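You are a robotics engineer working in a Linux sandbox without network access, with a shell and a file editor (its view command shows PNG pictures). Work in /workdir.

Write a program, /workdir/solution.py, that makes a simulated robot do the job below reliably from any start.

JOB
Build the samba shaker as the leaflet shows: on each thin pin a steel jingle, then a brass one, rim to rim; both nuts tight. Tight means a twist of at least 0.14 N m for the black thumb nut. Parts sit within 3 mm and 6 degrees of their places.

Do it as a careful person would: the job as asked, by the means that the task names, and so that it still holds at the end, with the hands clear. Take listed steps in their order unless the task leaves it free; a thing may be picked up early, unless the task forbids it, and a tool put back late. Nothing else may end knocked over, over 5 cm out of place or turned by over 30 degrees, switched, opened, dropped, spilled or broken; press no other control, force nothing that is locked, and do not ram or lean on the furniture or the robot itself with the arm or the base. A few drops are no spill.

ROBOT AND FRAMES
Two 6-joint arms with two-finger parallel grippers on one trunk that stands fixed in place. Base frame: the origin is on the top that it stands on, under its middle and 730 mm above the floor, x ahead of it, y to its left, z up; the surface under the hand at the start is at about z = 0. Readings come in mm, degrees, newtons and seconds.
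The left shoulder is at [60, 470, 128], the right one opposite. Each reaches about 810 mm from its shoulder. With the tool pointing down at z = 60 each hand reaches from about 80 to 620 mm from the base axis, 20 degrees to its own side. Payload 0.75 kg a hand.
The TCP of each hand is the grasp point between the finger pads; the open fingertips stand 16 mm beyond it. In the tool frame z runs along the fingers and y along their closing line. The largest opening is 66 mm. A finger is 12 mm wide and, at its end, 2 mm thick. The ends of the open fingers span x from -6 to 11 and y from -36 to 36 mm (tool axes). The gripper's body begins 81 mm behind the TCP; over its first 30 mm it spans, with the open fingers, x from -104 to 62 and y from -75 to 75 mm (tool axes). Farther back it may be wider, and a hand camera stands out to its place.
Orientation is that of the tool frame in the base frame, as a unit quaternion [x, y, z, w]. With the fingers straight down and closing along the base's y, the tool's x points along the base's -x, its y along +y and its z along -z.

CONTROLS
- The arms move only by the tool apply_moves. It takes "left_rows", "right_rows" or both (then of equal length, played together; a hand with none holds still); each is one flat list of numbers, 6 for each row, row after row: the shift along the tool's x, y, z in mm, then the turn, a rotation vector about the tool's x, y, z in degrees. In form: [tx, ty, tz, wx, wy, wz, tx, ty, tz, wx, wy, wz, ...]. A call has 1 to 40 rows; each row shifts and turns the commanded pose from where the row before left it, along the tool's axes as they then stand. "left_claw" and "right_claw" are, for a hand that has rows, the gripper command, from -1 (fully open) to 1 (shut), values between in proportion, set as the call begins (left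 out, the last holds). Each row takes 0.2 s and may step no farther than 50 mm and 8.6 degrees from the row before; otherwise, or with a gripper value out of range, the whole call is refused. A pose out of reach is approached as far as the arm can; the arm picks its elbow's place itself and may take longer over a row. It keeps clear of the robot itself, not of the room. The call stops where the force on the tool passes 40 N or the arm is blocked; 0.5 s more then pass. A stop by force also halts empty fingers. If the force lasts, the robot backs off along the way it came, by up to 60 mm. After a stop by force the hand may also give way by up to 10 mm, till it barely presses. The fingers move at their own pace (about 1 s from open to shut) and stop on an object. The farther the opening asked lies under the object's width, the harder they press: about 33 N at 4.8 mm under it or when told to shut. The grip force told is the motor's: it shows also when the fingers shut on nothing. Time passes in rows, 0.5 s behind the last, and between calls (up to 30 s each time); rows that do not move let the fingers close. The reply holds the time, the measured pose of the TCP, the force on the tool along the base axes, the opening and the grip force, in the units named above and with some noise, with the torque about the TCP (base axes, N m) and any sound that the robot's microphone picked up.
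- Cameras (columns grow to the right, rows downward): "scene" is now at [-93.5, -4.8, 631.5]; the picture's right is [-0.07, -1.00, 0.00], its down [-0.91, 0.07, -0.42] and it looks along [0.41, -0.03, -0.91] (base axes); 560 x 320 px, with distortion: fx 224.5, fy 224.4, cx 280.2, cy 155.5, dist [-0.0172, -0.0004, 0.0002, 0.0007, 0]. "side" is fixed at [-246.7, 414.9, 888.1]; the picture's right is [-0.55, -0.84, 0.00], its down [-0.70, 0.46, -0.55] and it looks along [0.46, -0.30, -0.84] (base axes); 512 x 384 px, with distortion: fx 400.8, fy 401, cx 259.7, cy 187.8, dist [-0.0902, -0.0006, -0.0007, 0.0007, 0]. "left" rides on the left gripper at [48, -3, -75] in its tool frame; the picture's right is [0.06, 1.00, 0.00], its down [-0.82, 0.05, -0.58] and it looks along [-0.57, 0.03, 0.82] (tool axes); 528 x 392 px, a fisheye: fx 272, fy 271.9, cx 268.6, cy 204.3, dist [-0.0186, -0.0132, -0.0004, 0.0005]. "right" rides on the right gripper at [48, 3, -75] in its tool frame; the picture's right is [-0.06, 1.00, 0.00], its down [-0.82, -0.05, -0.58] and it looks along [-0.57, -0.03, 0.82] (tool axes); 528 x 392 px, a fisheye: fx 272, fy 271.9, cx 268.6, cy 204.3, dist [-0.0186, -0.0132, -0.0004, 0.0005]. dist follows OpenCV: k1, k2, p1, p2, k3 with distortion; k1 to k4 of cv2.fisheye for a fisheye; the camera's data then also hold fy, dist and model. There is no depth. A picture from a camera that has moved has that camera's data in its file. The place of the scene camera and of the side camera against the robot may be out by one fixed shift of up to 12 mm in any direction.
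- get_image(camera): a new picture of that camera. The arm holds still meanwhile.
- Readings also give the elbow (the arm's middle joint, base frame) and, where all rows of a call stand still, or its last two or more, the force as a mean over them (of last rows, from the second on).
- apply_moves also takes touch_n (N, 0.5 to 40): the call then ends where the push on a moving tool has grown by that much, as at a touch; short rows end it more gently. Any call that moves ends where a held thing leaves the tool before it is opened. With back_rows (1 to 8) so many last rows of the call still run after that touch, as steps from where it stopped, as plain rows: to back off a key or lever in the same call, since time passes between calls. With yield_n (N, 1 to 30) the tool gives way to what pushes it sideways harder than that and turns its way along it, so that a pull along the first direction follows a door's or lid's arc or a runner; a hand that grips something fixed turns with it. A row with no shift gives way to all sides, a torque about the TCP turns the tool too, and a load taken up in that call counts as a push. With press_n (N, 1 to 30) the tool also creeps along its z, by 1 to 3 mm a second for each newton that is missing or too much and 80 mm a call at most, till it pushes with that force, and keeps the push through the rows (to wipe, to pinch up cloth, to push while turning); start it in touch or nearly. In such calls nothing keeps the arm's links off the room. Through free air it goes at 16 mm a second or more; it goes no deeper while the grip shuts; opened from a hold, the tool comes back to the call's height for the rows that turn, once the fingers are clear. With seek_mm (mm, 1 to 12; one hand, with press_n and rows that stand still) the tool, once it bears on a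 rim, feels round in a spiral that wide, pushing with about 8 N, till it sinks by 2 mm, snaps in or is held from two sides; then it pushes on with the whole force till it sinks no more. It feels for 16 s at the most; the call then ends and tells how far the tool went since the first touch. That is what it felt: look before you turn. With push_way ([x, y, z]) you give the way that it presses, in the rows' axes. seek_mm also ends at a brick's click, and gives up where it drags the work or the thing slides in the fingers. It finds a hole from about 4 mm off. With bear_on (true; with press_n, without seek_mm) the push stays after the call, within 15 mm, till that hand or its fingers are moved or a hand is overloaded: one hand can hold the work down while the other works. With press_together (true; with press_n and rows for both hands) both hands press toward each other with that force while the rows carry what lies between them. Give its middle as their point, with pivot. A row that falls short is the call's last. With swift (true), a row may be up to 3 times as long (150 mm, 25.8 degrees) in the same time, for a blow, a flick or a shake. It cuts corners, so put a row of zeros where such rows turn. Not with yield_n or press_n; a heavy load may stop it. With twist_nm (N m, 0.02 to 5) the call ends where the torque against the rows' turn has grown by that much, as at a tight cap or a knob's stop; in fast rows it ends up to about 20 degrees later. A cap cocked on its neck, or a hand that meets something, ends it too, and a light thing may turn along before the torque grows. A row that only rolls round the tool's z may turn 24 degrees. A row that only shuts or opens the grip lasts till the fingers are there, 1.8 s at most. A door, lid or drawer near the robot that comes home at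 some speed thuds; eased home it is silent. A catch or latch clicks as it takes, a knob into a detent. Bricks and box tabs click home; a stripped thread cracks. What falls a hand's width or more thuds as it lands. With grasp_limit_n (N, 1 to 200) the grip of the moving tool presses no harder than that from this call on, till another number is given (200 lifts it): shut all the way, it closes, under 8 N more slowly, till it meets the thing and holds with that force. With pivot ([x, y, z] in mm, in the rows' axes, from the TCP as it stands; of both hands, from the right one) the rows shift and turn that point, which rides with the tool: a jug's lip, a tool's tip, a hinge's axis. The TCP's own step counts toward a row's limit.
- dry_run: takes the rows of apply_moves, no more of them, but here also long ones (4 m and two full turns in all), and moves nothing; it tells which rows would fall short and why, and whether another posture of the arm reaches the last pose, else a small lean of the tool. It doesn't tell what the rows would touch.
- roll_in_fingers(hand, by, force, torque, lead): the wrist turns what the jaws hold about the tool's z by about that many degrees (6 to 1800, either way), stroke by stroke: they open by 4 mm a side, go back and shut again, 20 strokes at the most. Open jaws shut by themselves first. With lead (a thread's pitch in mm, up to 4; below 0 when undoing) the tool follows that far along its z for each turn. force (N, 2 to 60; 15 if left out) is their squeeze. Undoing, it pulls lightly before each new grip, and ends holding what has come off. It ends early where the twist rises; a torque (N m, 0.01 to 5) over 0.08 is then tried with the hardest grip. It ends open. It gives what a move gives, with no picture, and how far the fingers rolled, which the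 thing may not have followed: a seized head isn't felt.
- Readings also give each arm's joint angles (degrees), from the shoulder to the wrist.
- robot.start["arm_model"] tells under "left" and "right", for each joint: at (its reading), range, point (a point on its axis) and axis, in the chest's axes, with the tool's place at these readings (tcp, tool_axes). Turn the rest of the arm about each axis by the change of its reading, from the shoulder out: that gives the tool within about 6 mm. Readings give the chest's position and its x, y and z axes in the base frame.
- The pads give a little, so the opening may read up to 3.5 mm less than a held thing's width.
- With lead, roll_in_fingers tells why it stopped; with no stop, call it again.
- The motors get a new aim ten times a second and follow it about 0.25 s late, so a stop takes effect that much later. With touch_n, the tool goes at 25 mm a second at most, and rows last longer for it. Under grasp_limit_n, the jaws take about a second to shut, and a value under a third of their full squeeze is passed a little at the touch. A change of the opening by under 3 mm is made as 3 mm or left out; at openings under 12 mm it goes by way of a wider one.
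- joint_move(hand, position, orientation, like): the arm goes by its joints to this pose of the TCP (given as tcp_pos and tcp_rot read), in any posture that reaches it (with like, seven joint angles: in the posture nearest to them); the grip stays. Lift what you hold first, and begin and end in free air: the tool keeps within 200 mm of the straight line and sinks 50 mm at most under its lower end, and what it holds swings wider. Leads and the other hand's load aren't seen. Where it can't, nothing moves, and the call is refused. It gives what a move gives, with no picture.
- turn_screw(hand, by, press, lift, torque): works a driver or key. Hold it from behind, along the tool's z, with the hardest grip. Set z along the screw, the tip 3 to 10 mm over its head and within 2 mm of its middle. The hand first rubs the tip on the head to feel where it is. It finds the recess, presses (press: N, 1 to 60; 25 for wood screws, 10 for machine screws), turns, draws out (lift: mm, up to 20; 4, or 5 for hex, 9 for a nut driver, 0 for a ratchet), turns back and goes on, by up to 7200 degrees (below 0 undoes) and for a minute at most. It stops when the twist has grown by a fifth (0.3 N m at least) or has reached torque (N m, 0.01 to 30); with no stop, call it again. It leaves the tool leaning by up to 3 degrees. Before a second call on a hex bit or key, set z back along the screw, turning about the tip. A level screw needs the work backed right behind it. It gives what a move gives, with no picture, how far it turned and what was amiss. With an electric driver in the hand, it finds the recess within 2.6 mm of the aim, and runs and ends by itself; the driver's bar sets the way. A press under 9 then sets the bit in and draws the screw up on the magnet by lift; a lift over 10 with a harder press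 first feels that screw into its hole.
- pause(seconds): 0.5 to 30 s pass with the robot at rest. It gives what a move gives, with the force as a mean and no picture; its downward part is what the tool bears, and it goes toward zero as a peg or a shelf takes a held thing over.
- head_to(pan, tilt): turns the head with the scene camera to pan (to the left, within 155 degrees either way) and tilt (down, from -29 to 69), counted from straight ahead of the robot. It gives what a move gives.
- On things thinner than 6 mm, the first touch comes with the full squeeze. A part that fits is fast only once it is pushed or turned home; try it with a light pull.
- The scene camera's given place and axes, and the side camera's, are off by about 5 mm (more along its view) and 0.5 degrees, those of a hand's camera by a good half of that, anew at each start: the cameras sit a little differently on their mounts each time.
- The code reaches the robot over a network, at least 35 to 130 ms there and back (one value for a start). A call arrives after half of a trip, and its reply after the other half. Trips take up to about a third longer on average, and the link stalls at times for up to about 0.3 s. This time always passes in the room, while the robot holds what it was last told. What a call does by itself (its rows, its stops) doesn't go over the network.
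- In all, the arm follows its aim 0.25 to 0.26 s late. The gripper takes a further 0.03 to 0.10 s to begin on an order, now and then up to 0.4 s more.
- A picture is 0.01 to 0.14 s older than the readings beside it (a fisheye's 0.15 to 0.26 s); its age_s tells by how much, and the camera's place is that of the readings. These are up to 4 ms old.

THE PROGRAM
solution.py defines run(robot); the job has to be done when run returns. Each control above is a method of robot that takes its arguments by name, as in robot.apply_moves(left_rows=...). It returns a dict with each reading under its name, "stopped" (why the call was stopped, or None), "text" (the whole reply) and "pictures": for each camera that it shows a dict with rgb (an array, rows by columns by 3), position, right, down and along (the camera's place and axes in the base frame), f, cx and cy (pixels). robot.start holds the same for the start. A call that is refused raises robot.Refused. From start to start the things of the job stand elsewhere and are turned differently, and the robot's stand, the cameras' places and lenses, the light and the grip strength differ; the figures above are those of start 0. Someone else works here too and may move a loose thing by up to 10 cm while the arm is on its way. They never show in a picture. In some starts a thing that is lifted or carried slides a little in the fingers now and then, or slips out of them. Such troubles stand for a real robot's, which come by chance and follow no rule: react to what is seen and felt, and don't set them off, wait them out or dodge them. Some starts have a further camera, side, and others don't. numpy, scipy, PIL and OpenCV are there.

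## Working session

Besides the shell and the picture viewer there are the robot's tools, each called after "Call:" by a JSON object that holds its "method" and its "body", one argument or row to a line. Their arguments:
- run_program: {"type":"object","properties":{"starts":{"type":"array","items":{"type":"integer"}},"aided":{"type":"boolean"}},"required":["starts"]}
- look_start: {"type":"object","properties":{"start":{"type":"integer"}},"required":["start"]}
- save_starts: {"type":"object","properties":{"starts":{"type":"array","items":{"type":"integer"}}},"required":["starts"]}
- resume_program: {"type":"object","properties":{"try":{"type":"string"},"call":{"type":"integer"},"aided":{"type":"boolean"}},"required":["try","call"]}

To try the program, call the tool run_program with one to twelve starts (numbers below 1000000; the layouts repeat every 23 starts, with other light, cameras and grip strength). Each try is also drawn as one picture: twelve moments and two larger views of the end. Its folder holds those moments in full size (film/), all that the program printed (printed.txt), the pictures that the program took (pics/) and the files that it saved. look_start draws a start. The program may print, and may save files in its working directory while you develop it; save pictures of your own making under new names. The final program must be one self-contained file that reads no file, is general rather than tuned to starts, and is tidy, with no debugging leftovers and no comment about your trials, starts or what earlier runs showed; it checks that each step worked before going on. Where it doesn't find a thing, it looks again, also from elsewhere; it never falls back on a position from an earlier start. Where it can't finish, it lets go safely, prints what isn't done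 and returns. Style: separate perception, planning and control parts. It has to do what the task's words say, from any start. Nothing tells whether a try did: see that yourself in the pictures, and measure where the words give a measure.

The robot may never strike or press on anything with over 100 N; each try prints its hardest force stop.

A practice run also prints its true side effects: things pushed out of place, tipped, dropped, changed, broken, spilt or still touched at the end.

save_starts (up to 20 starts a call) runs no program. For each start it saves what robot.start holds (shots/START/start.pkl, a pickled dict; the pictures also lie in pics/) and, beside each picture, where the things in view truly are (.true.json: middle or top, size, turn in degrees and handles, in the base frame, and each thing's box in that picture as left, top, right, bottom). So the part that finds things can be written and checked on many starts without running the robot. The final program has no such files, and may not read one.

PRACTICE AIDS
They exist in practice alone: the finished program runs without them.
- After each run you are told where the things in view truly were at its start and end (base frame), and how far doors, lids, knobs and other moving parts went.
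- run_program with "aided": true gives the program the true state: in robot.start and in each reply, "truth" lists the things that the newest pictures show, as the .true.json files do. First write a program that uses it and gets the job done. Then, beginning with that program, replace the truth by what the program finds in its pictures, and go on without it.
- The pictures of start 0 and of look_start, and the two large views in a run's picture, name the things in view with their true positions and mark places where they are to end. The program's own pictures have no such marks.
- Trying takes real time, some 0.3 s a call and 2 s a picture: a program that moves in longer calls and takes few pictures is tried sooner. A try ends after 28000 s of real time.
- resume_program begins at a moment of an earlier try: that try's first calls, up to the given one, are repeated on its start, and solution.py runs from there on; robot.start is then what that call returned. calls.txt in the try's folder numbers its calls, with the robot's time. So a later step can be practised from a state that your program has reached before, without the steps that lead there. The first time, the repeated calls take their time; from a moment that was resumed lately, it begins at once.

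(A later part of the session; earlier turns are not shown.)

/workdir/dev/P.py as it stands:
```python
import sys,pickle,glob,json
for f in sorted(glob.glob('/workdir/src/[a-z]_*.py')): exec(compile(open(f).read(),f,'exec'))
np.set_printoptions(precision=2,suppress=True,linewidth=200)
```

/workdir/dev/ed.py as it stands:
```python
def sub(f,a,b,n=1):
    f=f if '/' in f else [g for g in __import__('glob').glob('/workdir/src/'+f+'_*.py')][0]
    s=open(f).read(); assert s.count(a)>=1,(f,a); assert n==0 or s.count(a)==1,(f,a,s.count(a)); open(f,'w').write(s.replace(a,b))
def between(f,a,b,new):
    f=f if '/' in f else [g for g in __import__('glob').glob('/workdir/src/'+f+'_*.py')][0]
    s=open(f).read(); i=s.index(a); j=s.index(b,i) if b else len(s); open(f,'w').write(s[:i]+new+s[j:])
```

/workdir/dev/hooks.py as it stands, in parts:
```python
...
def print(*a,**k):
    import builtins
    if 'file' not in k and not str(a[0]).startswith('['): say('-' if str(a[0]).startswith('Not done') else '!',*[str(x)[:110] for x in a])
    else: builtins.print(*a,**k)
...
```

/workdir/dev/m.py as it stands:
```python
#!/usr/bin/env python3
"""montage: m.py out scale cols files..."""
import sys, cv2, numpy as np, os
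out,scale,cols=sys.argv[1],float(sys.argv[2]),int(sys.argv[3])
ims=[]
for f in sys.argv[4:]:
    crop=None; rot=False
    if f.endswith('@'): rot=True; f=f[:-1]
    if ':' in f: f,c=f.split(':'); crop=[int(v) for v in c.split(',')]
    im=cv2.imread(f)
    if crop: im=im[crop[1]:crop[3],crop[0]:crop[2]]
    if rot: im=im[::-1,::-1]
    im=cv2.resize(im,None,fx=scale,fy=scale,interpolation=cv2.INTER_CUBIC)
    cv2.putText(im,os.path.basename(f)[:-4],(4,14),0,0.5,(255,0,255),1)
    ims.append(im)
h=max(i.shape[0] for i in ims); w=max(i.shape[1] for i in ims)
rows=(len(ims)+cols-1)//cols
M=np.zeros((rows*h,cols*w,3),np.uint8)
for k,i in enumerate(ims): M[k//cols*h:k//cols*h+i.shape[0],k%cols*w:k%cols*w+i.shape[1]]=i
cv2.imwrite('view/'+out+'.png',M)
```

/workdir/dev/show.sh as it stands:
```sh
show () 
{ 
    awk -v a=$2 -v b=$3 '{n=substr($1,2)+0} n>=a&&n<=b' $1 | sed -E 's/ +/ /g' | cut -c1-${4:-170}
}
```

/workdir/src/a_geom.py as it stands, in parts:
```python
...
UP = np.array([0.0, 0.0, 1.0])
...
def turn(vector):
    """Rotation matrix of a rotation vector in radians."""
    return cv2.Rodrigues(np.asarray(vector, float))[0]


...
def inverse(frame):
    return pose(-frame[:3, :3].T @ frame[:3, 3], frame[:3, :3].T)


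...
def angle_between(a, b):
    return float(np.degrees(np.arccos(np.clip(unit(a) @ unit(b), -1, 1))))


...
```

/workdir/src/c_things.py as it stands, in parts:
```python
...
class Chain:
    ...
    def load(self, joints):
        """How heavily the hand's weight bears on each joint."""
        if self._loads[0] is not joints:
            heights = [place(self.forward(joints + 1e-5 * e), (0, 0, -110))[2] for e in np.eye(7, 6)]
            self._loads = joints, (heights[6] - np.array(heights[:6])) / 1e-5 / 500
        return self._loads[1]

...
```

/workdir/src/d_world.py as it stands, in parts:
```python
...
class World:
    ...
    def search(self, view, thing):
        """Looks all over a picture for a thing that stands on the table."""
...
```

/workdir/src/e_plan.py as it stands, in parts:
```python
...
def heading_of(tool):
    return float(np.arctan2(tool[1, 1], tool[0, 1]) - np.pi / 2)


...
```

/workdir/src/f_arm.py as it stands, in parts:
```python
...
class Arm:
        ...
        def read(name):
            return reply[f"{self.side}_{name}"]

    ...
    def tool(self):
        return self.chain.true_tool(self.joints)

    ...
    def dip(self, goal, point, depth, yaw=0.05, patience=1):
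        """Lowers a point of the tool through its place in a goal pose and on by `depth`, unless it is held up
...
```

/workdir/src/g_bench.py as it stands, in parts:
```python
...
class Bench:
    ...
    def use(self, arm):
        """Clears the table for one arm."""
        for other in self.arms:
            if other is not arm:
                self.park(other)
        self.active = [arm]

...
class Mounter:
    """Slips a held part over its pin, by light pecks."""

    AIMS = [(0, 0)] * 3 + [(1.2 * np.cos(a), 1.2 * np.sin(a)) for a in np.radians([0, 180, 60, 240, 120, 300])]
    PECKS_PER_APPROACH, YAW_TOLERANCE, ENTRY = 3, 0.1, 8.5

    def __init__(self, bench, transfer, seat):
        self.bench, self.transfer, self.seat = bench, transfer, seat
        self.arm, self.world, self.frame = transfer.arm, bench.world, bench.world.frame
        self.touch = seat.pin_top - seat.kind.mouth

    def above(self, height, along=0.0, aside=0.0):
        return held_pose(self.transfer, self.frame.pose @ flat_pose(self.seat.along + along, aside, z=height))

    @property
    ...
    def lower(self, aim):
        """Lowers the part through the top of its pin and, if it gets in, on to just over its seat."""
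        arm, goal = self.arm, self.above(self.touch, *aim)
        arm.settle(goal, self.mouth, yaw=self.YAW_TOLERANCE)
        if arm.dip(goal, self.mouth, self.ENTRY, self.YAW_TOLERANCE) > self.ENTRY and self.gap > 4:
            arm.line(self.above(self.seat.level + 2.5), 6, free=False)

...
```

View /workdir/view/m1.png

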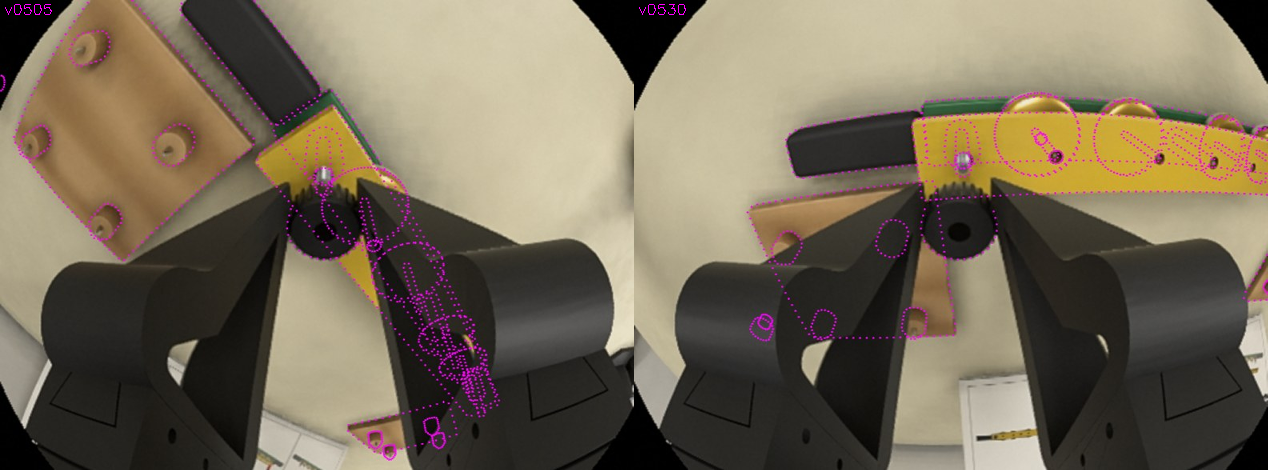

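```bash
cd /workdir; cat > dev/pecks.py <<'EOF'
exec(open('dev/P.py').read())
import re
import matplotlib; matplotlib.use('Agg'); import matplotlib.pyplot as plt
kind=sys.argv[1]; pts=[]
for run in sys.argv[2:]:
    try: L=pickle.load(open(run+'/log.pkl','rb'))
    except Exception: continue
    V=L['views']; idx=0; dip=None; seq=[]
    for line in open(run+'/log.txt'):
        n=int(re.match(r'\[(\d+)\]',line).group(1)) if line.startswith('[') else 0
        if 'PLAN' in line or 'Trying again' in line: idx=0
        m=re.search(r'dip \[([^\]]*)\]',line)
        if m: dip=np.array(m.group(1).split(),float)
        if 'PECK' in line:
            if kind in line:
                v=[v for v in V if v['n']<=n][-1]; tool=v['camera']@inverse(v['mount']); h=heading_of(tool)
                fr=[p for k,p in v['things'] if k=='frame'][0]
                off=dip[:2]+(fr[:3,:3]@np.r_[Mounter.AIMS[idx],0])[:2]
                o=(turn(UP*-h)@np.r_[off,0])[:2]; ok='True' in line
                pts.append((*o,ok,idx)); seq.append('%s(%.1f %.1f)'%('+' if ok else '',*o))
                if ok:
                    if len(seq)>1: print(run[5:],'tilt %.0f'%angle_between(tool[:3,2],-UP),' '.join(seq))
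                    seq=[]
            idx=0 if 'True' in line else idx+1
P=np.array(pts,float); print(len(P),'first-peck success',P[P[:,3]==0,2].mean())
plt.figure(figsize=(7,7)); plt.scatter(*P[P[:,2]==1,:2].T,c='g'); plt.scatter(*P[P[:,2]==0,:2].T,c='r',marker='x'); plt.axis('equal'); plt.grid(); plt.xlabel('along heading'); plt.savefig('view/m1.png')
EOF
python3 dev/pecks.py thumb runs/027_* runs/028_* 2>&1 | tail -30
```

```text
Traceback (most recent call last):
  File "/workdir/dev/pecks.py", line 3, in <module>
    import matplotlib; matplotlib.use('Agg'); import matplotlib.pyplot as plt
    ^^^^^^^^^^^^^^^^^
ModuleNotFoundError: No module named 'matplotlib'
```

```bash
cd /workdir; python3 - <<'EOF'
s=open('dev/pecks.py').read()
s=s.replace("import matplotlib; matplotlib.use('Agg'); import matplotlib.pyplot as plt\n","")
a=s.index("plt.figure")
s=s[:a]+"""im=np.full((600,600,3),255,np.uint8)
for k in range(-3,4): cv2.line(im,(300+90*k,0),(300+90*k,600),(200,200,200) if k else (0,0,0)); cv2.line(im,(0,300+90*k),(600,300+90*k),(200,200,200) if k else (0,0,0))
for x,y,ok,_ in P: cv2.circle(im,(int(300+90*x),int(300-90*y)),5,(0,160,0) if ok else (0,0,255),-1)
cv2.imwrite('view/m1.png',im)
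"""
open('dev/pecks.py','w').write(s)
EOF
python3 dev/pecks.py thumb runs/027_* runs/028_* 2>&1 | tail -30
```

```text
027_start100 tilt 1 (1.1 -1.1) +(-1.1 -0.5)
027_start101 tilt 1 (0.6 -0.2) (0.4 0.1) (-0.1 0.3) (1.8 0.6) +(-1.1 -0.7)
027_start105 tilt 19 (1.6 -0.4) (1.6 0.3) (0.7 -0.8) (2.0 -0.9) +(-0.7 -0.2)
027_start108 tilt 25 (1.3 1.0) +(0.5 0.0)
027_start109 tilt 6 (0.9 0.2) (0.6 0.6) +(-0.2 0.9)
028_start112 tilt 1 (0.7 0.4) (1.3 0.5) +(-2.2 0.2)
028_start114 tilt 1 (1.6 -0.1) (0.8 -0.3) (-0.2 0.1) (1.0 0.8) (-0.1 -0.8) (-0.0 1.3) (1.8 -1.4) +(-1.3 0.2)
028_start116 tilt 19 (0.7 -0.2) (1.9 0.1) (0.8 -0.4) (4.2 0.4) (-0.1 -1.1) (0.8 -0.2) (1.6 -1.7) +(0.6 0.5)
028_start118 tilt 1 (0.3 0.9) (0.4 1.4) (0.1 0.3) (1.0 0.2) (0.5 -1.3) (0.2 1.2) (0.0 -1.4) (-0.2 1.0) (1.4 -0.6) (0.3 0.5) +(0.0 -0.1)
028_start120 tilt 2 (-1.0 0.1) +(-1.1 0.7)
028_start121 tilt 1 (-0.3 -0.6) +(0.2 -1.1)
88 first-peck success 0.7551020408163265
```

View /workdir/view/m1.png

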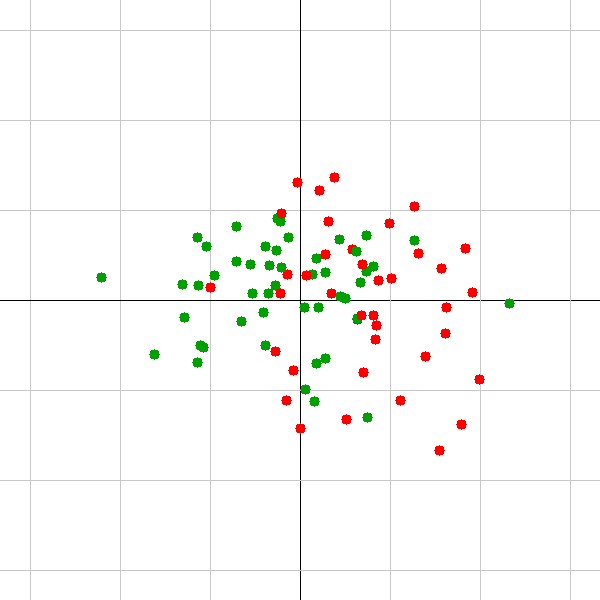

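```bash
cd /workdir; for k in steel brass spacer; do python3 dev/pecks.py $k runs/027_* runs/028_* 2>&1 | tail -30; done; grep -h "TEXT" runs/028_*/log.txt | cut -c1-330 | head -12; grep -l "seek" dev/*.py
```

```text
027_start103 tilt 14 (2.1 1.1) (1.3 0.9) (1.2 1.1) +(-2.7 -0.4)
027_start108 tilt 1 (1.5 -0.2) +(-1.6 -0.0)
028_start113 tilt 19 (0.9 0.5) (1.1 -0.2) (1.4 -0.1) +(-1.7 0.2)
028_start117 tilt 12 (2.4 1.0) (1.9 0.7) (1.7 1.0) +(-1.0 0.7)
106 first-peck success 0.9587628865979382
027_start102 tilt 25 (1.3 0.7) +(-1.0 -0.5)
028_start121 tilt 1 (2.1 -0.3) +(-0.8 -1.6)
98 first-peck success 0.9791666666666666
027_start108 tilt 3 (1.0 0.5) +(0.0 -0.2)
027_start109 tilt 12 (0.5 0.1) (1.3 0.0) +(0.3 0.7)
028_start113 tilt 12 (0.8 -0.7) +(-0.9 -0.1)
76 first-peck success 0.9583333333333334
[447]    TEXT ["right joints allow a turn about the tool's z of: [200.0, -150.0]", 'the right tool went since the first touch: [0.7, 3.1, -21.2]', 'stopped in row 2 (right hand): it sank and bears again, or is held from two sides; the commanded pose is now the measured one']
dev/hooks.py
dev/solution_028.py
```

```bash
cd /workdir; python3 - <<'EOF'
exec(open('dev/ed.py').read())
sub('g','''    """Slips a held part over its pin, by light pecks."""

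    AIMS = [(0, 0)] * 3 + [(1.2 * np.cos(a), 1.2 * np.sin(a)) for a in np.radians([0, 180, 60, 240, 120, 300])]
''','''    """Slips a held part over its pin, by light pecks.

    The aims count ahead of the hand and to its left; they lie a little short, as a soft arm lands long."""

    AIMS = [(-0.4, 0), (-1, 0), (-1.6, 0), (-0.4, 0), (-1, 1), (-1, -1), (0.2, 1), (0.2, -1), (0.8, 0)]
''')
sub('g','''        arm, goal = self.arm, self.above(self.touch, *aim)
''','''        along, aside, _ = turn(UP * self.transfer.give_heading) @ (*aim, 0)
        arm, goal = self.arm, self.above(self.touch, along, aside)
''')
EOF
. dev/show.sh; echo 120; show runs/028_start120/log.txt 488 545 230 | cut -c1-230; echo 122;  show runs/028_start122/log.txt 445 480 230 | cut -c1-230
```

```text
120
[490] look left z 101 hold 0.97/0.97 [ 4.7 0. 29.6] tilt [-5.9 -0.2] peg 0.95 | rai 0.87 [ 0.1 -1. 0.4] | fra 0.72 [-0.6 0.4 -0.1]
[493] settle True 3 [ 0.6 -1.6 11.1] rot [-0.7 -0.2 0.2]
[497] dip [ -0.2 1. -12.5] rot [1.7 0.8 0.2] F [-2.9 4.8 -0.8]
[498] push [-0.4 -1.1 1.2] F [ 1. -1.2 1.5]
[500] look left z 45 hold 0.62/0.70 [ 4.3 0. 29.2] tilt [-6. -1.1] peg 0.85 | rai 0.80 [-0. -0.8 1. ] | fra 0.64 [ 0. -0.5 -0.4]
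[500] PECK spacer True gap 3.5
[501] opening 24 -> 24.7
[504] look left z 106 peg 0.93 | rai 0.86 [ 0.2 -0.3 0.3] | fra 0.73 [-0.3 -0.8 0.4] | spa!!! 0.41 [-0.4 0.1 -0.1] | spa 0.84 [-0.9 -0.6 -0.1]
[504] inspect 0.87 [-0. 0.1 -0.6]
[504] PLAN t=711 rail at +0 mm along the frame cost 4.0 right tilt 0 from [ 420.1 -102. 0. ] head 0 0 to [ 312. -124.8 42. ] 
[508] look right z 104 peg 0.92 | rai 0.94 [ 0.8 -0.2 0.2] | fra 0.68 [ 0.5 -0.4 -0.5] | spa 0.82 [-1. -1.2 0.6]
[511] look right z 33 peg 0.99 | rai 0.97 [ 0.2 -0. 0.5] | fra 0.64 [ 0.7 -0.1 -0.7] | spa 0.88 [-0.8 -0.4 1. ]
[512] settle True 0 [ 0.7 -0.1 0.6] rot [ 0. -0.1 -0.2]
[513] opening 0 -> 35.7
[516] ! Trying again: the rail has slipped out
[517] opening 44 -> 44.1
[518] opening 52.1 -> 52.1
[520] overview missing ['rail']
[521] overview missing ['rail']
[522] opening 66 -> 66.1
[525] look right z 107 peg 0.96 | fra 0.71 [-0.3 -0.2 -0. ] | spa!!! 0.41 [-1.1 0. 0.2] | spa!!! 0.82 [ 0.3 0.4 -0.2]
[528] look right z 108 peg 0.94 | fra 0.80 [-0.9 0.7 0. ] | spa 0.82 [-0.3 1.8 -0.1] | spa 0.85 [-0.4 1. 0.6]
[531] look right z 107 peg 0.93 | fra 0.54 [ 1.5 -0.1 -0.3] | spa 0.87 [-0.8 -1. 0.4]
[534] look right z 106 peg 0.90 | fra 0.77 [ 0.9 -0.7 -0.1] | spa 0.90 [ 0. -0.7 0.1] | spa 0.96 [-0. 0.5 0.2]
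[534] IDENT rail True [ 426. -101.2 5. ] lean 0 | 0.86@0 | 
[534] PLAN t=762 rail at +0 mm along the frame cost 4.1 right tilt 0 from [ 426. -101.2 0. ] head 0 0 to [ 311.9 -125.5 42. ] 
[537] look right z 104 peg 0.90 | fra 0.71 [ 0.9 0.1 -0.4] | spa 0.81 [-0.4 -0.2 0.1]
[540] look right z 34 peg 0.93 | fra 0.77 [ 1. 0.1 -0.6] | spa 0.80 [-0.6 0. 1.1]
[545] settle True 4 [ 0.7 -0.3 0.2] rot [ 0.4 -0.4 0.2]
122
[447] look right z 34 peg 0.93 | raiWIDE 0.85 [ 66. -12.5 1.2] | fra 0.51 [-0.5 0.3 0.7]
[455] settle False 7 [1. 5.4 8.5] rot [-0.7 0.8 -0.3]
[456] opening 0 -> 0.0
[456] ! Trying again: the fingers have missed the rail
[457] opening 32 -> 31.0
[461] overview missing ['rail']
[462] overview missing ['rail']
[463] opening 66 -> 66.0
[466] look right z 101 fra!!! 0.46 [ 1.8 0.1 -0. ] | spa 0.91 [-0.6 1.9 -0.5]
[469] look right z 105 peg 0.97 
[472] look right z 107 fra 0.83 [ 1.8 -0.1 -1. ] | spa 0.95 [-1.4 -0.9 0.9]
[475] look right z 107 peg 0.93 | peg 0.74 | spa 0.96 [-0.4 0.6 0.3]
[475] IDENT rail True [ 447.7 -116.6 5. ] lean 0 | 0.79@0 | 
[475] PLAN t=674 rail at +0 mm along the frame cost 4.8 right tilt 13 from [ 447.7 -116.6 0. ] head 0 0 to [255.1 -75.5 42. ] 
[478] look right z 104 peg 0.81 | fra 0.93 [ 0.6 -0.1 -0.4] | spa 0.97 [-1.3 -0.1 0.4]
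```

```bash
cd /workdir; . dev/show.sh; echo 127; show runs/028_start127/log.txt 266 280 200 | cut -c1-200; echo ..; show runs/028_start127/log.txt 430 490 200 | cut -c1-200; grep -A1 "truly" runs/028_start127/*.txt | head -0
```

```text
127
[266] opening 0 -> 43.8
[269] look right z 105 hold 0.82/0.84 [ 5.1 0. 12.7] tilt [-18.2 -0.1] peg 0.99 | rai 0.90 [1. 0.7 0.9]
[272] look right z 98 hold 0.88/0.94 [ 5.5 -0. 12.5] tilt [-17.8 0. ] peg 0.88 | rai 0.94 [1.1 0.8 0.3]
[272] ! Trying again: the frame is not where it was
[275] overview missing []
[278] look right z 96 hold 0.86/0.94 [ 5.4 -0. 12.5] tilt [-17.8 -0.1] peg 0.83 | fra 0.65 [-2.7 0.7 -0.2]
..
[430] look left z 105 peg 0.94 | rai 0.95 [0.5 0. 0.4] | fra 0.66 [-0.1 -0.1 0.3] | spa 0.78 [-0.3 -1.7 0.3]
[433] look left z 34 peg 0.88 | rai 0.96 [0.3 0.5 0.7] | fra!!! 0.40 [0.6 1.5 0.5] | spa 0.84 [-0.1 -0.8 0.2]
[435] settle True 1 [-0. -0.6 -0.5] rot [-0.2 0. -0.1]
[436] opening 0 -> 35.7
[439] look left z 103 hold 0.90/0.92 [ 7.3 0. 17.3] tilt [-13.5 -0.1] peg 0.87 | fra 0.53 [ 0.5 0. -0.1] | spa 0.76 [-0.4 -1. 0.2]
[442] look left z 102 hold 0.62/0.82 [ 6.8 0.4 18. ] tilt [-14.6 0. ] spa!!! 0.66 [ 1.7 -1.8 1.3]
[442] ! Trying again: the frame is not where it was
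[444] overview missing []
[447] SLID 0.63 0.83
[447] look left z 106 hold 0.63/0.83 [ 8.3 0. 21. ] tilt [-13.5 -0.5] spa!!! 0.65 [-0.8 0.4 -0.1]
[447] ! Trying again: the frame is not where it was
[449] overview missing []
[452] look left z 107 hold 0.64/0.83 [ 9.1 0.4 21.3] tilt [-14.2 -0.4] spa 0.79 [ 0.4 -0.6 -0.1] | spa!!! 0.68 [-0.7 0.4 -0. ]
[456] ! Trying again: the rail has slipped out
[457] opening 44 -> 44.1
[458] opening 52.1 -> 52.1
[461] overview missing ['rail']
[462] overview missing ['rail']
[463] opening 66 -> 66.1
[466] look right z 103 fra 0.73 [-1.1 0.1 -0.2] | spa!!! 0.12 [-0.3 -0.1 -0. ] | spa!!! 0.05 [-0. 0.2 0. ]
[469] look right z 103 peg 1.00 | peg 0.91 | fra 0.70 [ 1.1 -0.7 0.1] | spa!!! 0.00 [0. 0. 0.] | spa!!! 0.00 [0. 0. 0.]
[472] look right z 108 peg 0.91 | fra!!! 0.14 [-0.2 0.3 -0.1] | spa!!! 0.00 [0. 0. 0.] | spa!!! 0.00 [0. 0. 0.]
[475] look right z 105 fra 0.61 [0. 0.9 0.1] | spa!!! 0.10 [-0.8 -0.2 0.2] | spa!!! 0.05 [-0.7 0.1 0.3] | spa!!! 0.00 [0. 0. 0.]
[475] IDENT rail True [314. -7.4 46.7] lean 0 | 0.80@0 | 
[475] PLAN t=667 thumb nut at -135 mm along the frame cost 2.1 right tilt 0 from [ 388.9 -457.5 0. ] head 0 330 to [ 313.2 -141.3 57.4] 
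[478] look right z 104 peg 0.85 
[478] measure thu 1.00 [-0.9 0. 0.1]
[481] look right z 42 peg 1.00 
[481] measure thu 1.00 [-0.3 -0.2 0.7]
[483] settle True 1 [-0.4 -0.4 0.4] rot [0.1 0.3 0.1]
[484] opening 0 -> 20.6
[487] look right z 110 hold 1.00/1.00 [-0.4 0. 24.9] tilt [0.4 0.2] peg 0.90 
[490] look right z 109 hold 1.00/1.00 [-0.5 -0. 24.9] tilt [0.4 0.1] fra 0.97 [-0.3 -0.5 -0.2] | rai 0.73 [-0.2 -0.6 0.5]
```

```bash
cd /workdir; . dev/show.sh; show runs/028_start122/log.txt 425 448 200 | cut -c1-200; python3 dev/m.py m1 0.62 3 runs/028_start127/v0272.jpg runs/028_start127/v0442.jpg runs/028_start127/v0452.jpg runs/028_start122/v04[34][0-9].jpg; cat src/d_world.py
```

```text
[425] look left z 117 hold 1.00/1.00 [ 3.4 0.1 30. ] tilt [ 0.9 -0.2] peg 0.91 | rai 0.79 [-0.1 -0.5 0.1] | fra 0.96 [ 0.1 -0.5 0. ] | spa 0.88 [-0.2 -1. 0.6]
[429] look left z 97 hold 1.00/0.94 [ 3.3 0.1 30.1] tilt [1. 0.1] peg 0.91 | peg 0.92 | rai 0.95 [-0.1 -2.6 0.3] | fra 0.73 [-0.5 -0.6 0.2]
[430] settle True 1 [-0. -0.8 4. ] rot [-1. -0.5 -0.1]
[433] dip [-0.4 1.1 -8.7] rot [ 0.3 0. -0.2] F [-0.7 1. 1.5]
[434] push [-0.2 0.9 -1.5] F [ 0.7 -0.4 1.6]
[436] look left z 43 hold 0.56/0.54 [ 3.3 0.1 30.1] tilt [1. 0.1] peg 0.70 | rai 0.97 [-0.1 0.2 0.1] | fra 0.59 [-0.3 1.1 -0.2]
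[436] PECK spacer True gap 0.7
[437] opening 24 -> 24.5
[440] look left z 103 peg 0.93 | peg 0.95 | rai 0.94 [ 0.1 -0.1 -0. ] | fra 0.73 [-0.2 -0.4 0.3] | spa!!! 0.76 [ 0.2 -0.3 -0. ] | spa 0.69 [-0. -0.1 0.1]
[440] inspect 0.76 [ 0.1 0.2 -0.3]
[440] PLAN t=617 rail at +0 mm along the frame cost 3.6 right tilt 0 from [ 360. -100.3 0. ] head 0 0 to [254.3 -76.1 42. ] 
[444] look right z 101 peg 0.82 | rai 0.95 [0.3 3. 0.5] | fra 0.66 [0.8 0.3 0. ] | spa 1.00 [-0.3 0.6 0.1]
[447] look right z 34 peg 0.93 | raiWIDE 0.85 [ 66. -12.5 1.2] | fra 0.51 [-0.5 0.3 0.7]


class View:
    """A picture, the camera's pose as the estimate has it, and what rides in front of the camera."""

    def __init__(self, picture, camera, keys, riders=(), joints=None):
        self.picture, self.camera, self.keys = picture, camera, keys
        self.riders, self.joints, self.found = list(riders), joints, {}

    def aim(self, covers=()):
        """Brings the picture up to date with the estimate and hides what may cover a thing."""
        picture = self.picture
        picture.camera, picture.free = self.camera(), picture.lit.copy()
        for shape, where in self.riders:
            picture.hide(shape, where())
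        for thing, shapes in covers:
            where = thing.pose
            for shape in shapes:
                picture.hide(shape, where, 2)
        return picture


class World:
    """The things of the job, and how pictures tell where they are."""

    FIXED_CAMERA = np.r_[8, 8, 9, np.radians([0.5, 0.5, 0.5])]

    def __init__(self):
        self.estimate = Estimate()
        self.leaflet, self.frame, self.rail = (Thing(self.estimate, k) for k in (LEAFLET, FRAME, RAIL))
        self.boards = [Thing(self.estimate, BOARD) for _ in range(2)]
        counts = {STEEL: 4, BRASS: 4, SPACER: 3, NUT: 2}
        self.parts = [self.rail] + [Thing(self.estimate, k) for k, n in counts.items() for _ in range(n)]
        self.everything = [self.leaflet, self.frame] + self.boards + self.parts

    @property
    def things(self):
        return [t for t in self.everything if t.known and (t.parent is None or t.parent.known)]

    def fixed_view(self, name, data):
        picture = Picture(data)
        if name not in self.estimate.slots:
            self.estimate.reset(name, 0, self.FIXED_CAMERA)
        return View(picture, lambda: stepped(picture.told, self.estimate[name]), [name])

    def _covers(self, thing):
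        others = [t for t in self.things if t is not thing and t is not self.leaflet]
        top = thing.top if thing.known else thing.kind.height
        covers = [(t, [t.kind.shape]) for t in others if t.top > top + 1 and t.pose[2, 3] < top + 60]
        if self.frame.known and thing.parent is not self.frame:
            covers.append((self.frame, FRAME.extras))
        return covers

    def measure(self, view, thing):
        """Fits a thing where it is expected: True if it is there, False if not, None if unseen."""
        def predict():
            return inverse(view.camera()) @ thing.pose

        keys, picture = view.keys + thing.keys, view.aim()
        outlines = [shape.silhouette(thing.pose, picture.camera, 0.05)[0] for shape in thing.kind.shapes]
        if not picture.shows(picture.pixels(np.vstack(outlines))).any():
            return None
        picture = view.aim(self._covers(thing))
        distance = np.linalg.norm(predict()[:3, 3])
        scale = picture.focal[0] / distance
        floor = np.diag(np.r_[[0.12 + distance / 1200] * 3, [0.002 if thing.kind.period else 0.05] * 3] ** 2)
        spread = self.estimate.spread(predict, keys) + floor
        for slack in (0, 8) if thing.kind.period else (0,):
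            wider = spread + np.diag(np.square((slack, slack, 0, 0, 0, slack / 300)))
            doubt = np.sqrt(np.trace(wider[:3, :3]) + wider[5, 5] * (thing.kind.length / 2) ** 2)
            reach = np.clip(2.5 * doubt * scale + 3, 5, max(scale * max(thing.kind.width, 30), 5))
            fit = Fit([picture], thing.kind.shapes, thing.pose, 4 * wider, reach)
            if fit.shown < (24 if thing.kind.period else 12):
                return False if slack else None
            if fit.convinces(0.75 if slack else 0.5) and picture.coverage(thing.kind.shapes, fit.pose) > 0.33:
                break
        else:
            return False
        seen = inverse(picture.camera) @ fit.pose
        surprise = step_between(predict(), seen)
        if surprise @ np.linalg.solve(spread, surprise) > 20:
            if thing.kind.period and (fit.shown < 70 or fit.support < 0.75):
                return None
            self.estimate.loosen(thing, abs(surprise[[0, 1, 5]]) + np.hypot(*surprise[:2]) * np.array([1, 1, 0]))
        self.estimate.fuse(predict, keys, seen, fit.information, fit.gradient, floor)
        return True

    def refresh(self, view):
        """Measures the large things that a view shows, which also corrects the camera's pose."""
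        marks = [t for t in self.boards + [self.rail, self.frame] if t.known and t.parent is None and not t.astray]
        marks += [t for t in self.things if t.parent is self.frame and t.kind in (SPACER, RAIL)]
        return {thing: self.measure(view, thing) for thing in marks}

    def shows_frame(self, view):
        """Whether a refreshed view has borne out the frame's place."""
        return any(found and self.frame in (thing, thing.parent) for thing, found in view.found.items())

    def sits_well(self, view, part):
        shift = self.inspect(view, part)
        return shift is not None and np.hypot(*shift[:2]) < 3 and -3 < shift[2] < 2

    def inspect(self, view, part):
        """How far a part's middle is seen to be off its place; None if the part isn't near there."""
        picture, middle = view.aim(self._covers(part)), part.kind.shape.vertices.mean(0)
        spread = np.diag(np.r_[2.5, 2.5, 2, 0.08, 0.08, 0.02] ** 2)
        fit = Fit([picture], [part.kind.shape], part.pose, spread, 12)
        if fit.shown >= 12 and fit.support > 0.5 and picture.coverage(part.kind.shapes, fit.pose) > 0.33:
            return place(fit.pose, middle) - place(part.pose, middle)
        return None

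    def search(self, view, thing):
        """Looks all over a picture for a thing that stands on the table."""
        before = thing.pose if thing in self.estimate.slots else None
        thing.known = False
        kind, level = (RAIL, self.rail.level) if thing is self.rail.parent else (thing.kind, 0.0)
        spots = [spot for ratio, length, spot in self._patches(view, kind, level)
                 if 0.4 < ratio < 1.8 and (0.7 < length / kind.length < 1.3 or not kind.period)]
        if not kind.period:
            backdrops = [view.picture.backdrop(kind.shape, spot) for spot in spots]
            spots = [spot for low, high in ((0.8, 1), (0.4, 0.8)) for spot, b in zip(spots, backdrops) if low < b <= high]
        for spot in spots:
            yaw = yaw_of(spot)
            if before is not None and kind.period:
                yaw = yaw_of(before) + wrapped(yaw - yaw_of(before), thing.kind.period)
            thing.put(*spot[:2, 3], yaw)
            if self.measure(view, thing):
                return True
            thing.known = False
        return False

    def _unexplained(self, view, kind):
        """How much each pixel has a kind's colour and belongs to no known thing."""
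        material = kind.shape.material
        alike = GREYS if material in GREYS else (material,)
        picture = view.aim([(t, [s for s in t.kind.shapes + t.kind.extras if s.material in alike or t is self.leaflet])
                            for t in self.things])
        for foot in ROBOT_FEET:
            picture.hide(foot, np.eye(4), 0)
        return picture.materials[material] * picture.free

    def _patches(self, view, kind, level=0.0):
        """Unexplained patches of a kind's colour, the best in size first: area against the kind's, length, place."""
        mask, picture, middle = self._unexplained(view, kind) > 0.5, view.picture, level + kind.height / 2
        outlines = [c[:, 0] for c in cv2.findContours(mask.astype(np.uint8), cv2.RETR_EXTERNAL, cv2.CHAIN_APPROX_NONE)[0]]
        outlines = [c for c in outlines
                    if len(c) > 7 and picture.shows(c).all() and on_table(picture.on_level(c, middle)).all()]
        if kind is FRAME and outlines:
            outlines.append(np.vstack(outlines))
        found = []
        for outline in outlines:
            (x, y), (length, width), angle = cv2.minAreaRect(picture.on_level(outline, middle)[:, :2].astype(np.float32))
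            spot = flat_pose(x, y, np.radians(angle + 90 * (width > length)) * bool(kind.period), level)
            area = cv2.contourArea(cv2.convexHull(outline)) + len(outline) / 2
            found.append((area / max(picture.region(kind.shape, spot).sum(), 1), max(length, width), spot))
        return sorted(found, key=lambda patch: abs(np.log(patch[0])))

    def likely_spots(self, view, part):
        """Where a picture suggests that a stray part lies, the likeliest first."""
        found = [(abs(np.log(ratio)) + np.linalg.norm((spot - part.pose)[:2, 3]) / 150, spot)
                 for ratio, _, spot in self._patches(view, part.kind) if 0.15 < ratio < 2.5]
        return [spot for _, spot in sorted(found + [(1.5, part.pose)], key=lambda entry: entry[0])[:4]]

    def _middle(self, views, kind, spot):
        """The point near a spot at which several views agree on a patch of a kind's colour."""
        places = np.mgrid[-45:46:3, -45:46:3, 3:70:3].reshape(3, -1).T + spot[:3, 3] * (1, 1, 0)
        cloud = 0.6 * (kind.shape.vertices - kind.shape.vertices.mean(0))
        cloud = place(flat_pose(0, 0, yaw_of(spot)), cloud[::max(1, len(cloud) // 12)])
        scores = np.mean([sample(self._unexplained(view, kind), view.picture.pixels(places[:, None] + cloud)).mean(1)
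                          for view in views], 0)
        return places[scores > 0.92 * scores.max()].mean(0) if scores.max() > 0.2 else None

    @staticmethod
    def _best_fit(pictures, kind, room, middle, yaw):
        """The pose near a middle that best explains the pictures, with its merit.

        A pose is marked down as far as it floats or cuts into something. Leans of rest are preferred,
        and any other lean needs something besides the table to prop it."""
        options = []
        for leans, freedom, bonus in (((0, 40, 90, 140, 180), 0.3, 0), (kind.rests, 0.001, 0.08)):
            for attitude, along in itertools.product(kind.attitudes(leans, yaw), range(-45, 46, 15) if kind.period else [0]):
                guess = pose(middle + attitude @ (along, 0, -kind.height / 2), attitude)
                fit = Fit(pictures, kind.shapes, guess, leeway(attitude, 8, 8, freedom, 0.3), 19, 12 if kind.period else 36)
                body = place(fit.pose, kind.body)
                beside = room.clearance(body)
                gap = min(beside, body[:, 2].min())
                floating = min(gap if bonus else beside, 7.5)
                options.append((fit.pose, fit.support + bonus - 0.025 * max(0, floating - 1.5, -gap - 1.5)))
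        return max(options, key=lambda option: option[1])

    def identify(self, views, part, spot, room, least_merit):
        """Finds from several close views how a stray part lies near a spot; tells whether it is there."""
        kind, lost_at = part.kind, part.pose
        middle = self._middle(views, kind, spot)
        if middle is None:
            return False
        part.lay(pose(middle - UP * kind.height / 2))
        pictures = [view.aim(self._covers(part)) for view in views]
        where, merit = self._best_fit(pictures, kind, room, middle, yaw_of(spot))
        if merit < least_merit or np.mean([p.coverage(kind.shapes, where) for p in pictures]) < 0.33:
            part.lose(lost_at)
            return False
        if kind is SPACER and where[2, 2] < -0.1:
            where = where @ pose(UP * kind.height, turn((0, np.pi, 0)))
        lean, height = angle_between(where[:3, 2], UP), place(where, kind.body)[:, 2].min()
        if not kind.period:
            where = pose(where[:3, 3], leaning(np.arctan2(where[1, 2], where[0, 2]), np.radians(lean)))
        on_table = height < 5 and min(abs(lean - rest) for rest in kind.rests) < 2
        part.lay(shifted(where, -UP * height * on_table), on_table)
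        for board, peg, place_on_peg in self._pegs(kind):
            if lean < 5 and np.linalg.norm((where - place_on_peg)[:3, 3]) < 4:
                part.put(*peg, level=PEG_LEVELS[kind], parent=board, sigma=0.7)
        return True

    def find_leaflet(self, view):
        picture = view.aim()
        across = np.linspace(-200, 200, 15)
        inside = [(x, 6, 12) for x in across] + [(x, z / 2, z) for x in (-198, 198) for z in (25, 50, 75)]
        outside = [(x, -12, 0) for x in across] + [(x, z / 2, z) for x in (-222, 222) for z in (0, 10, 20)]
        places = np.mgrid[300:800:8, -330:330:10, 0:1].reshape(3, -1).T
        best = (0.5,)
        for yaw in np.radians(np.arange(-110, -69, 4)):
            points = place(flat_pose(0, 0, yaw), inside + outside) + places[:, None]
            grey = sample(picture.materials["grey"], picture.pixels(points))
            scores = grey[:, :len(inside)].mean(1) - grey[:, len(inside):].mean(1)
            best = max(best, (scores.max(), *places[scores > scores.max() - 0.02].mean(0)[:2], yaw))
        if len(best) > 1:
            self.leaflet.put(*best[1:])

    def _pegs(self, kind):
        """Each board and peg, with the pose that a jingle has on it."""
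        boards = [board for board in self.boards if board.known and kind in PEG_LEVELS]
        return [(board, peg, board.pose @ flat_pose(*peg, z=PEG_LEVELS[kind])) for board in boards for peg in PEGS]

    def find_jingles(self, view):
        """Notes the jingles that lie on the boards' pegs."""
        picture = view.aim()
        for kind in PEG_LEVELS:
            for board, peg, where in self._pegs(kind):
                spare = [t for t in self.parts if t.kind is kind and not (t.known or t.held or t.astray)]
                taken = any(np.linalg.norm(t.pose[:2, 3] - where[:2, 3]) < 20 for t in self.things)
                if spare and not taken and picture.coverage(kind.shapes, where) > 0.5:
                    spare[0].put(*peg, level=PEG_LEVELS[kind], parent=board, sigma=0.7)

    def survey(self, view):
        """Checks the loose things against an overview and looks for those that are missing."""
        if not self.leaflet.known:
            self.find_leaflet(view)
        self.find_missing(view, check=True)

    def find_missing(self, view, check=False):
        loose = [t for t in self.everything[1:] if t.parent is not self.frame and not t.held and not t.astray]
        for thing in (t for t in loose if t.kind.period and (check or not t.known)):
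            seen = thing.known and self.measure(view, thing)
            before = thing.pose if thing.known and (seen is None or self.rail.astray) else None
            if not seen and not self.search(view, thing) and before is not None:
                thing.put(*before[:2, 3], yaw_of(before), sigma=5)
        small = [t for t in loose if not t.kind.period]
        gone = [(t, t.pose) for t in small if check and t in self.things and self.measure(view, t) is False]
        for thing, _ in gone:
            thing.known = False
        self.find_jingles(view)
        for thing in (t for t in small if not t.known and t.kind not in PEG_LEVELS):
            self.search(view, thing)
        for thing, where in gone:
            if not thing.known:
                thing.lose(where)


def on_table(spots):
    """Which spots lie on the part of the table where things may be."""
    x, y = spots[..., 0], spots[..., 1]
    return (x > -180) & (x < 760) & (abs(y) < 720)


class HandEye:
    """The camera on one hand: its views of the table, of the fingers and of what they hold."""

    MOUNT = np.r_[2.5, 2.5, 2.5, np.radians([0.35, 0.35, 0.35])]

    def __init__(self, estimate, chain, side, reading, data):
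        self.estimate, self.chain, self.key = estimate, chain, (side, "mount")
        first = Picture(data)
        self.told_mount, self.table = inverse(reading) @ first.told, first.table
        estimate.reset(self.key, 0, self.MOUNT)

    def mount(self):
        return stepped(self.told_mount, self.estimate[self.key])

    def view(self, data, joints, opening):
        self.chain.arrive(joints)
        fingers = [(shape, lambda: self.chain.true_tool(joints)) for shape in finger_shapes(opening, True)]
        return View(Picture(data, self.table), lambda: self.chain.true_tool(joints) @ self.mount(),
                    self.chain.keys + [self.key], fingers, joints)

    def measure_fingers(self, view, opening):
        """Learns from the fingertips' outlines where the camera sits on the hand."""
        def predict():
            return inverse(self.mount())

        picture = view.picture
        picture.camera, picture.free = self.mount(), picture.lit.copy()
        floor = np.diag(np.r_[0.25, 0.25, 0.35, [0.004] * 3] ** 2)
        spread = self.estimate.spread(predict, [self.key]) + floor
        fit = Fit([picture], finger_shapes(opening, False), np.eye(4), spread, 20)
        if fit.support > 0.5:
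            self.estimate.fuse(predict, [self.key], predict() @ fit.pose, fit.information, fit.gradient, floor)
        return fit.support > 0.5

    def measure_load(self, view, shape, hold, opening):
        """The fit of a held part in the tool frame, and whether the part has clearly slid from a hold."""
        picture = view.picture
        picture.camera, picture.free = self.mount(), picture.lit.copy()
        for finger in finger_shapes(opening, True):
            picture.hide(finger, np.eye(4), 2)
        near, far = (Fit([picture], [shape], hold, np.diag(np.square(sigmas)), 18)
                     for sigmas in ((1, 0.5, 0.5, 0.01, 0.015, 0.01), (4, 1, 4, 0.04, 0.15, 0.04)))
        before, after = (picture.pixels(place(where, shape.vertices)) for where in (hold, far.pose))
        slid = far.support > max(0.6, near.support + 0.2) and np.linalg.norm(after - before, axis=1).mean() > 4
        return far if slid else near, slid
```

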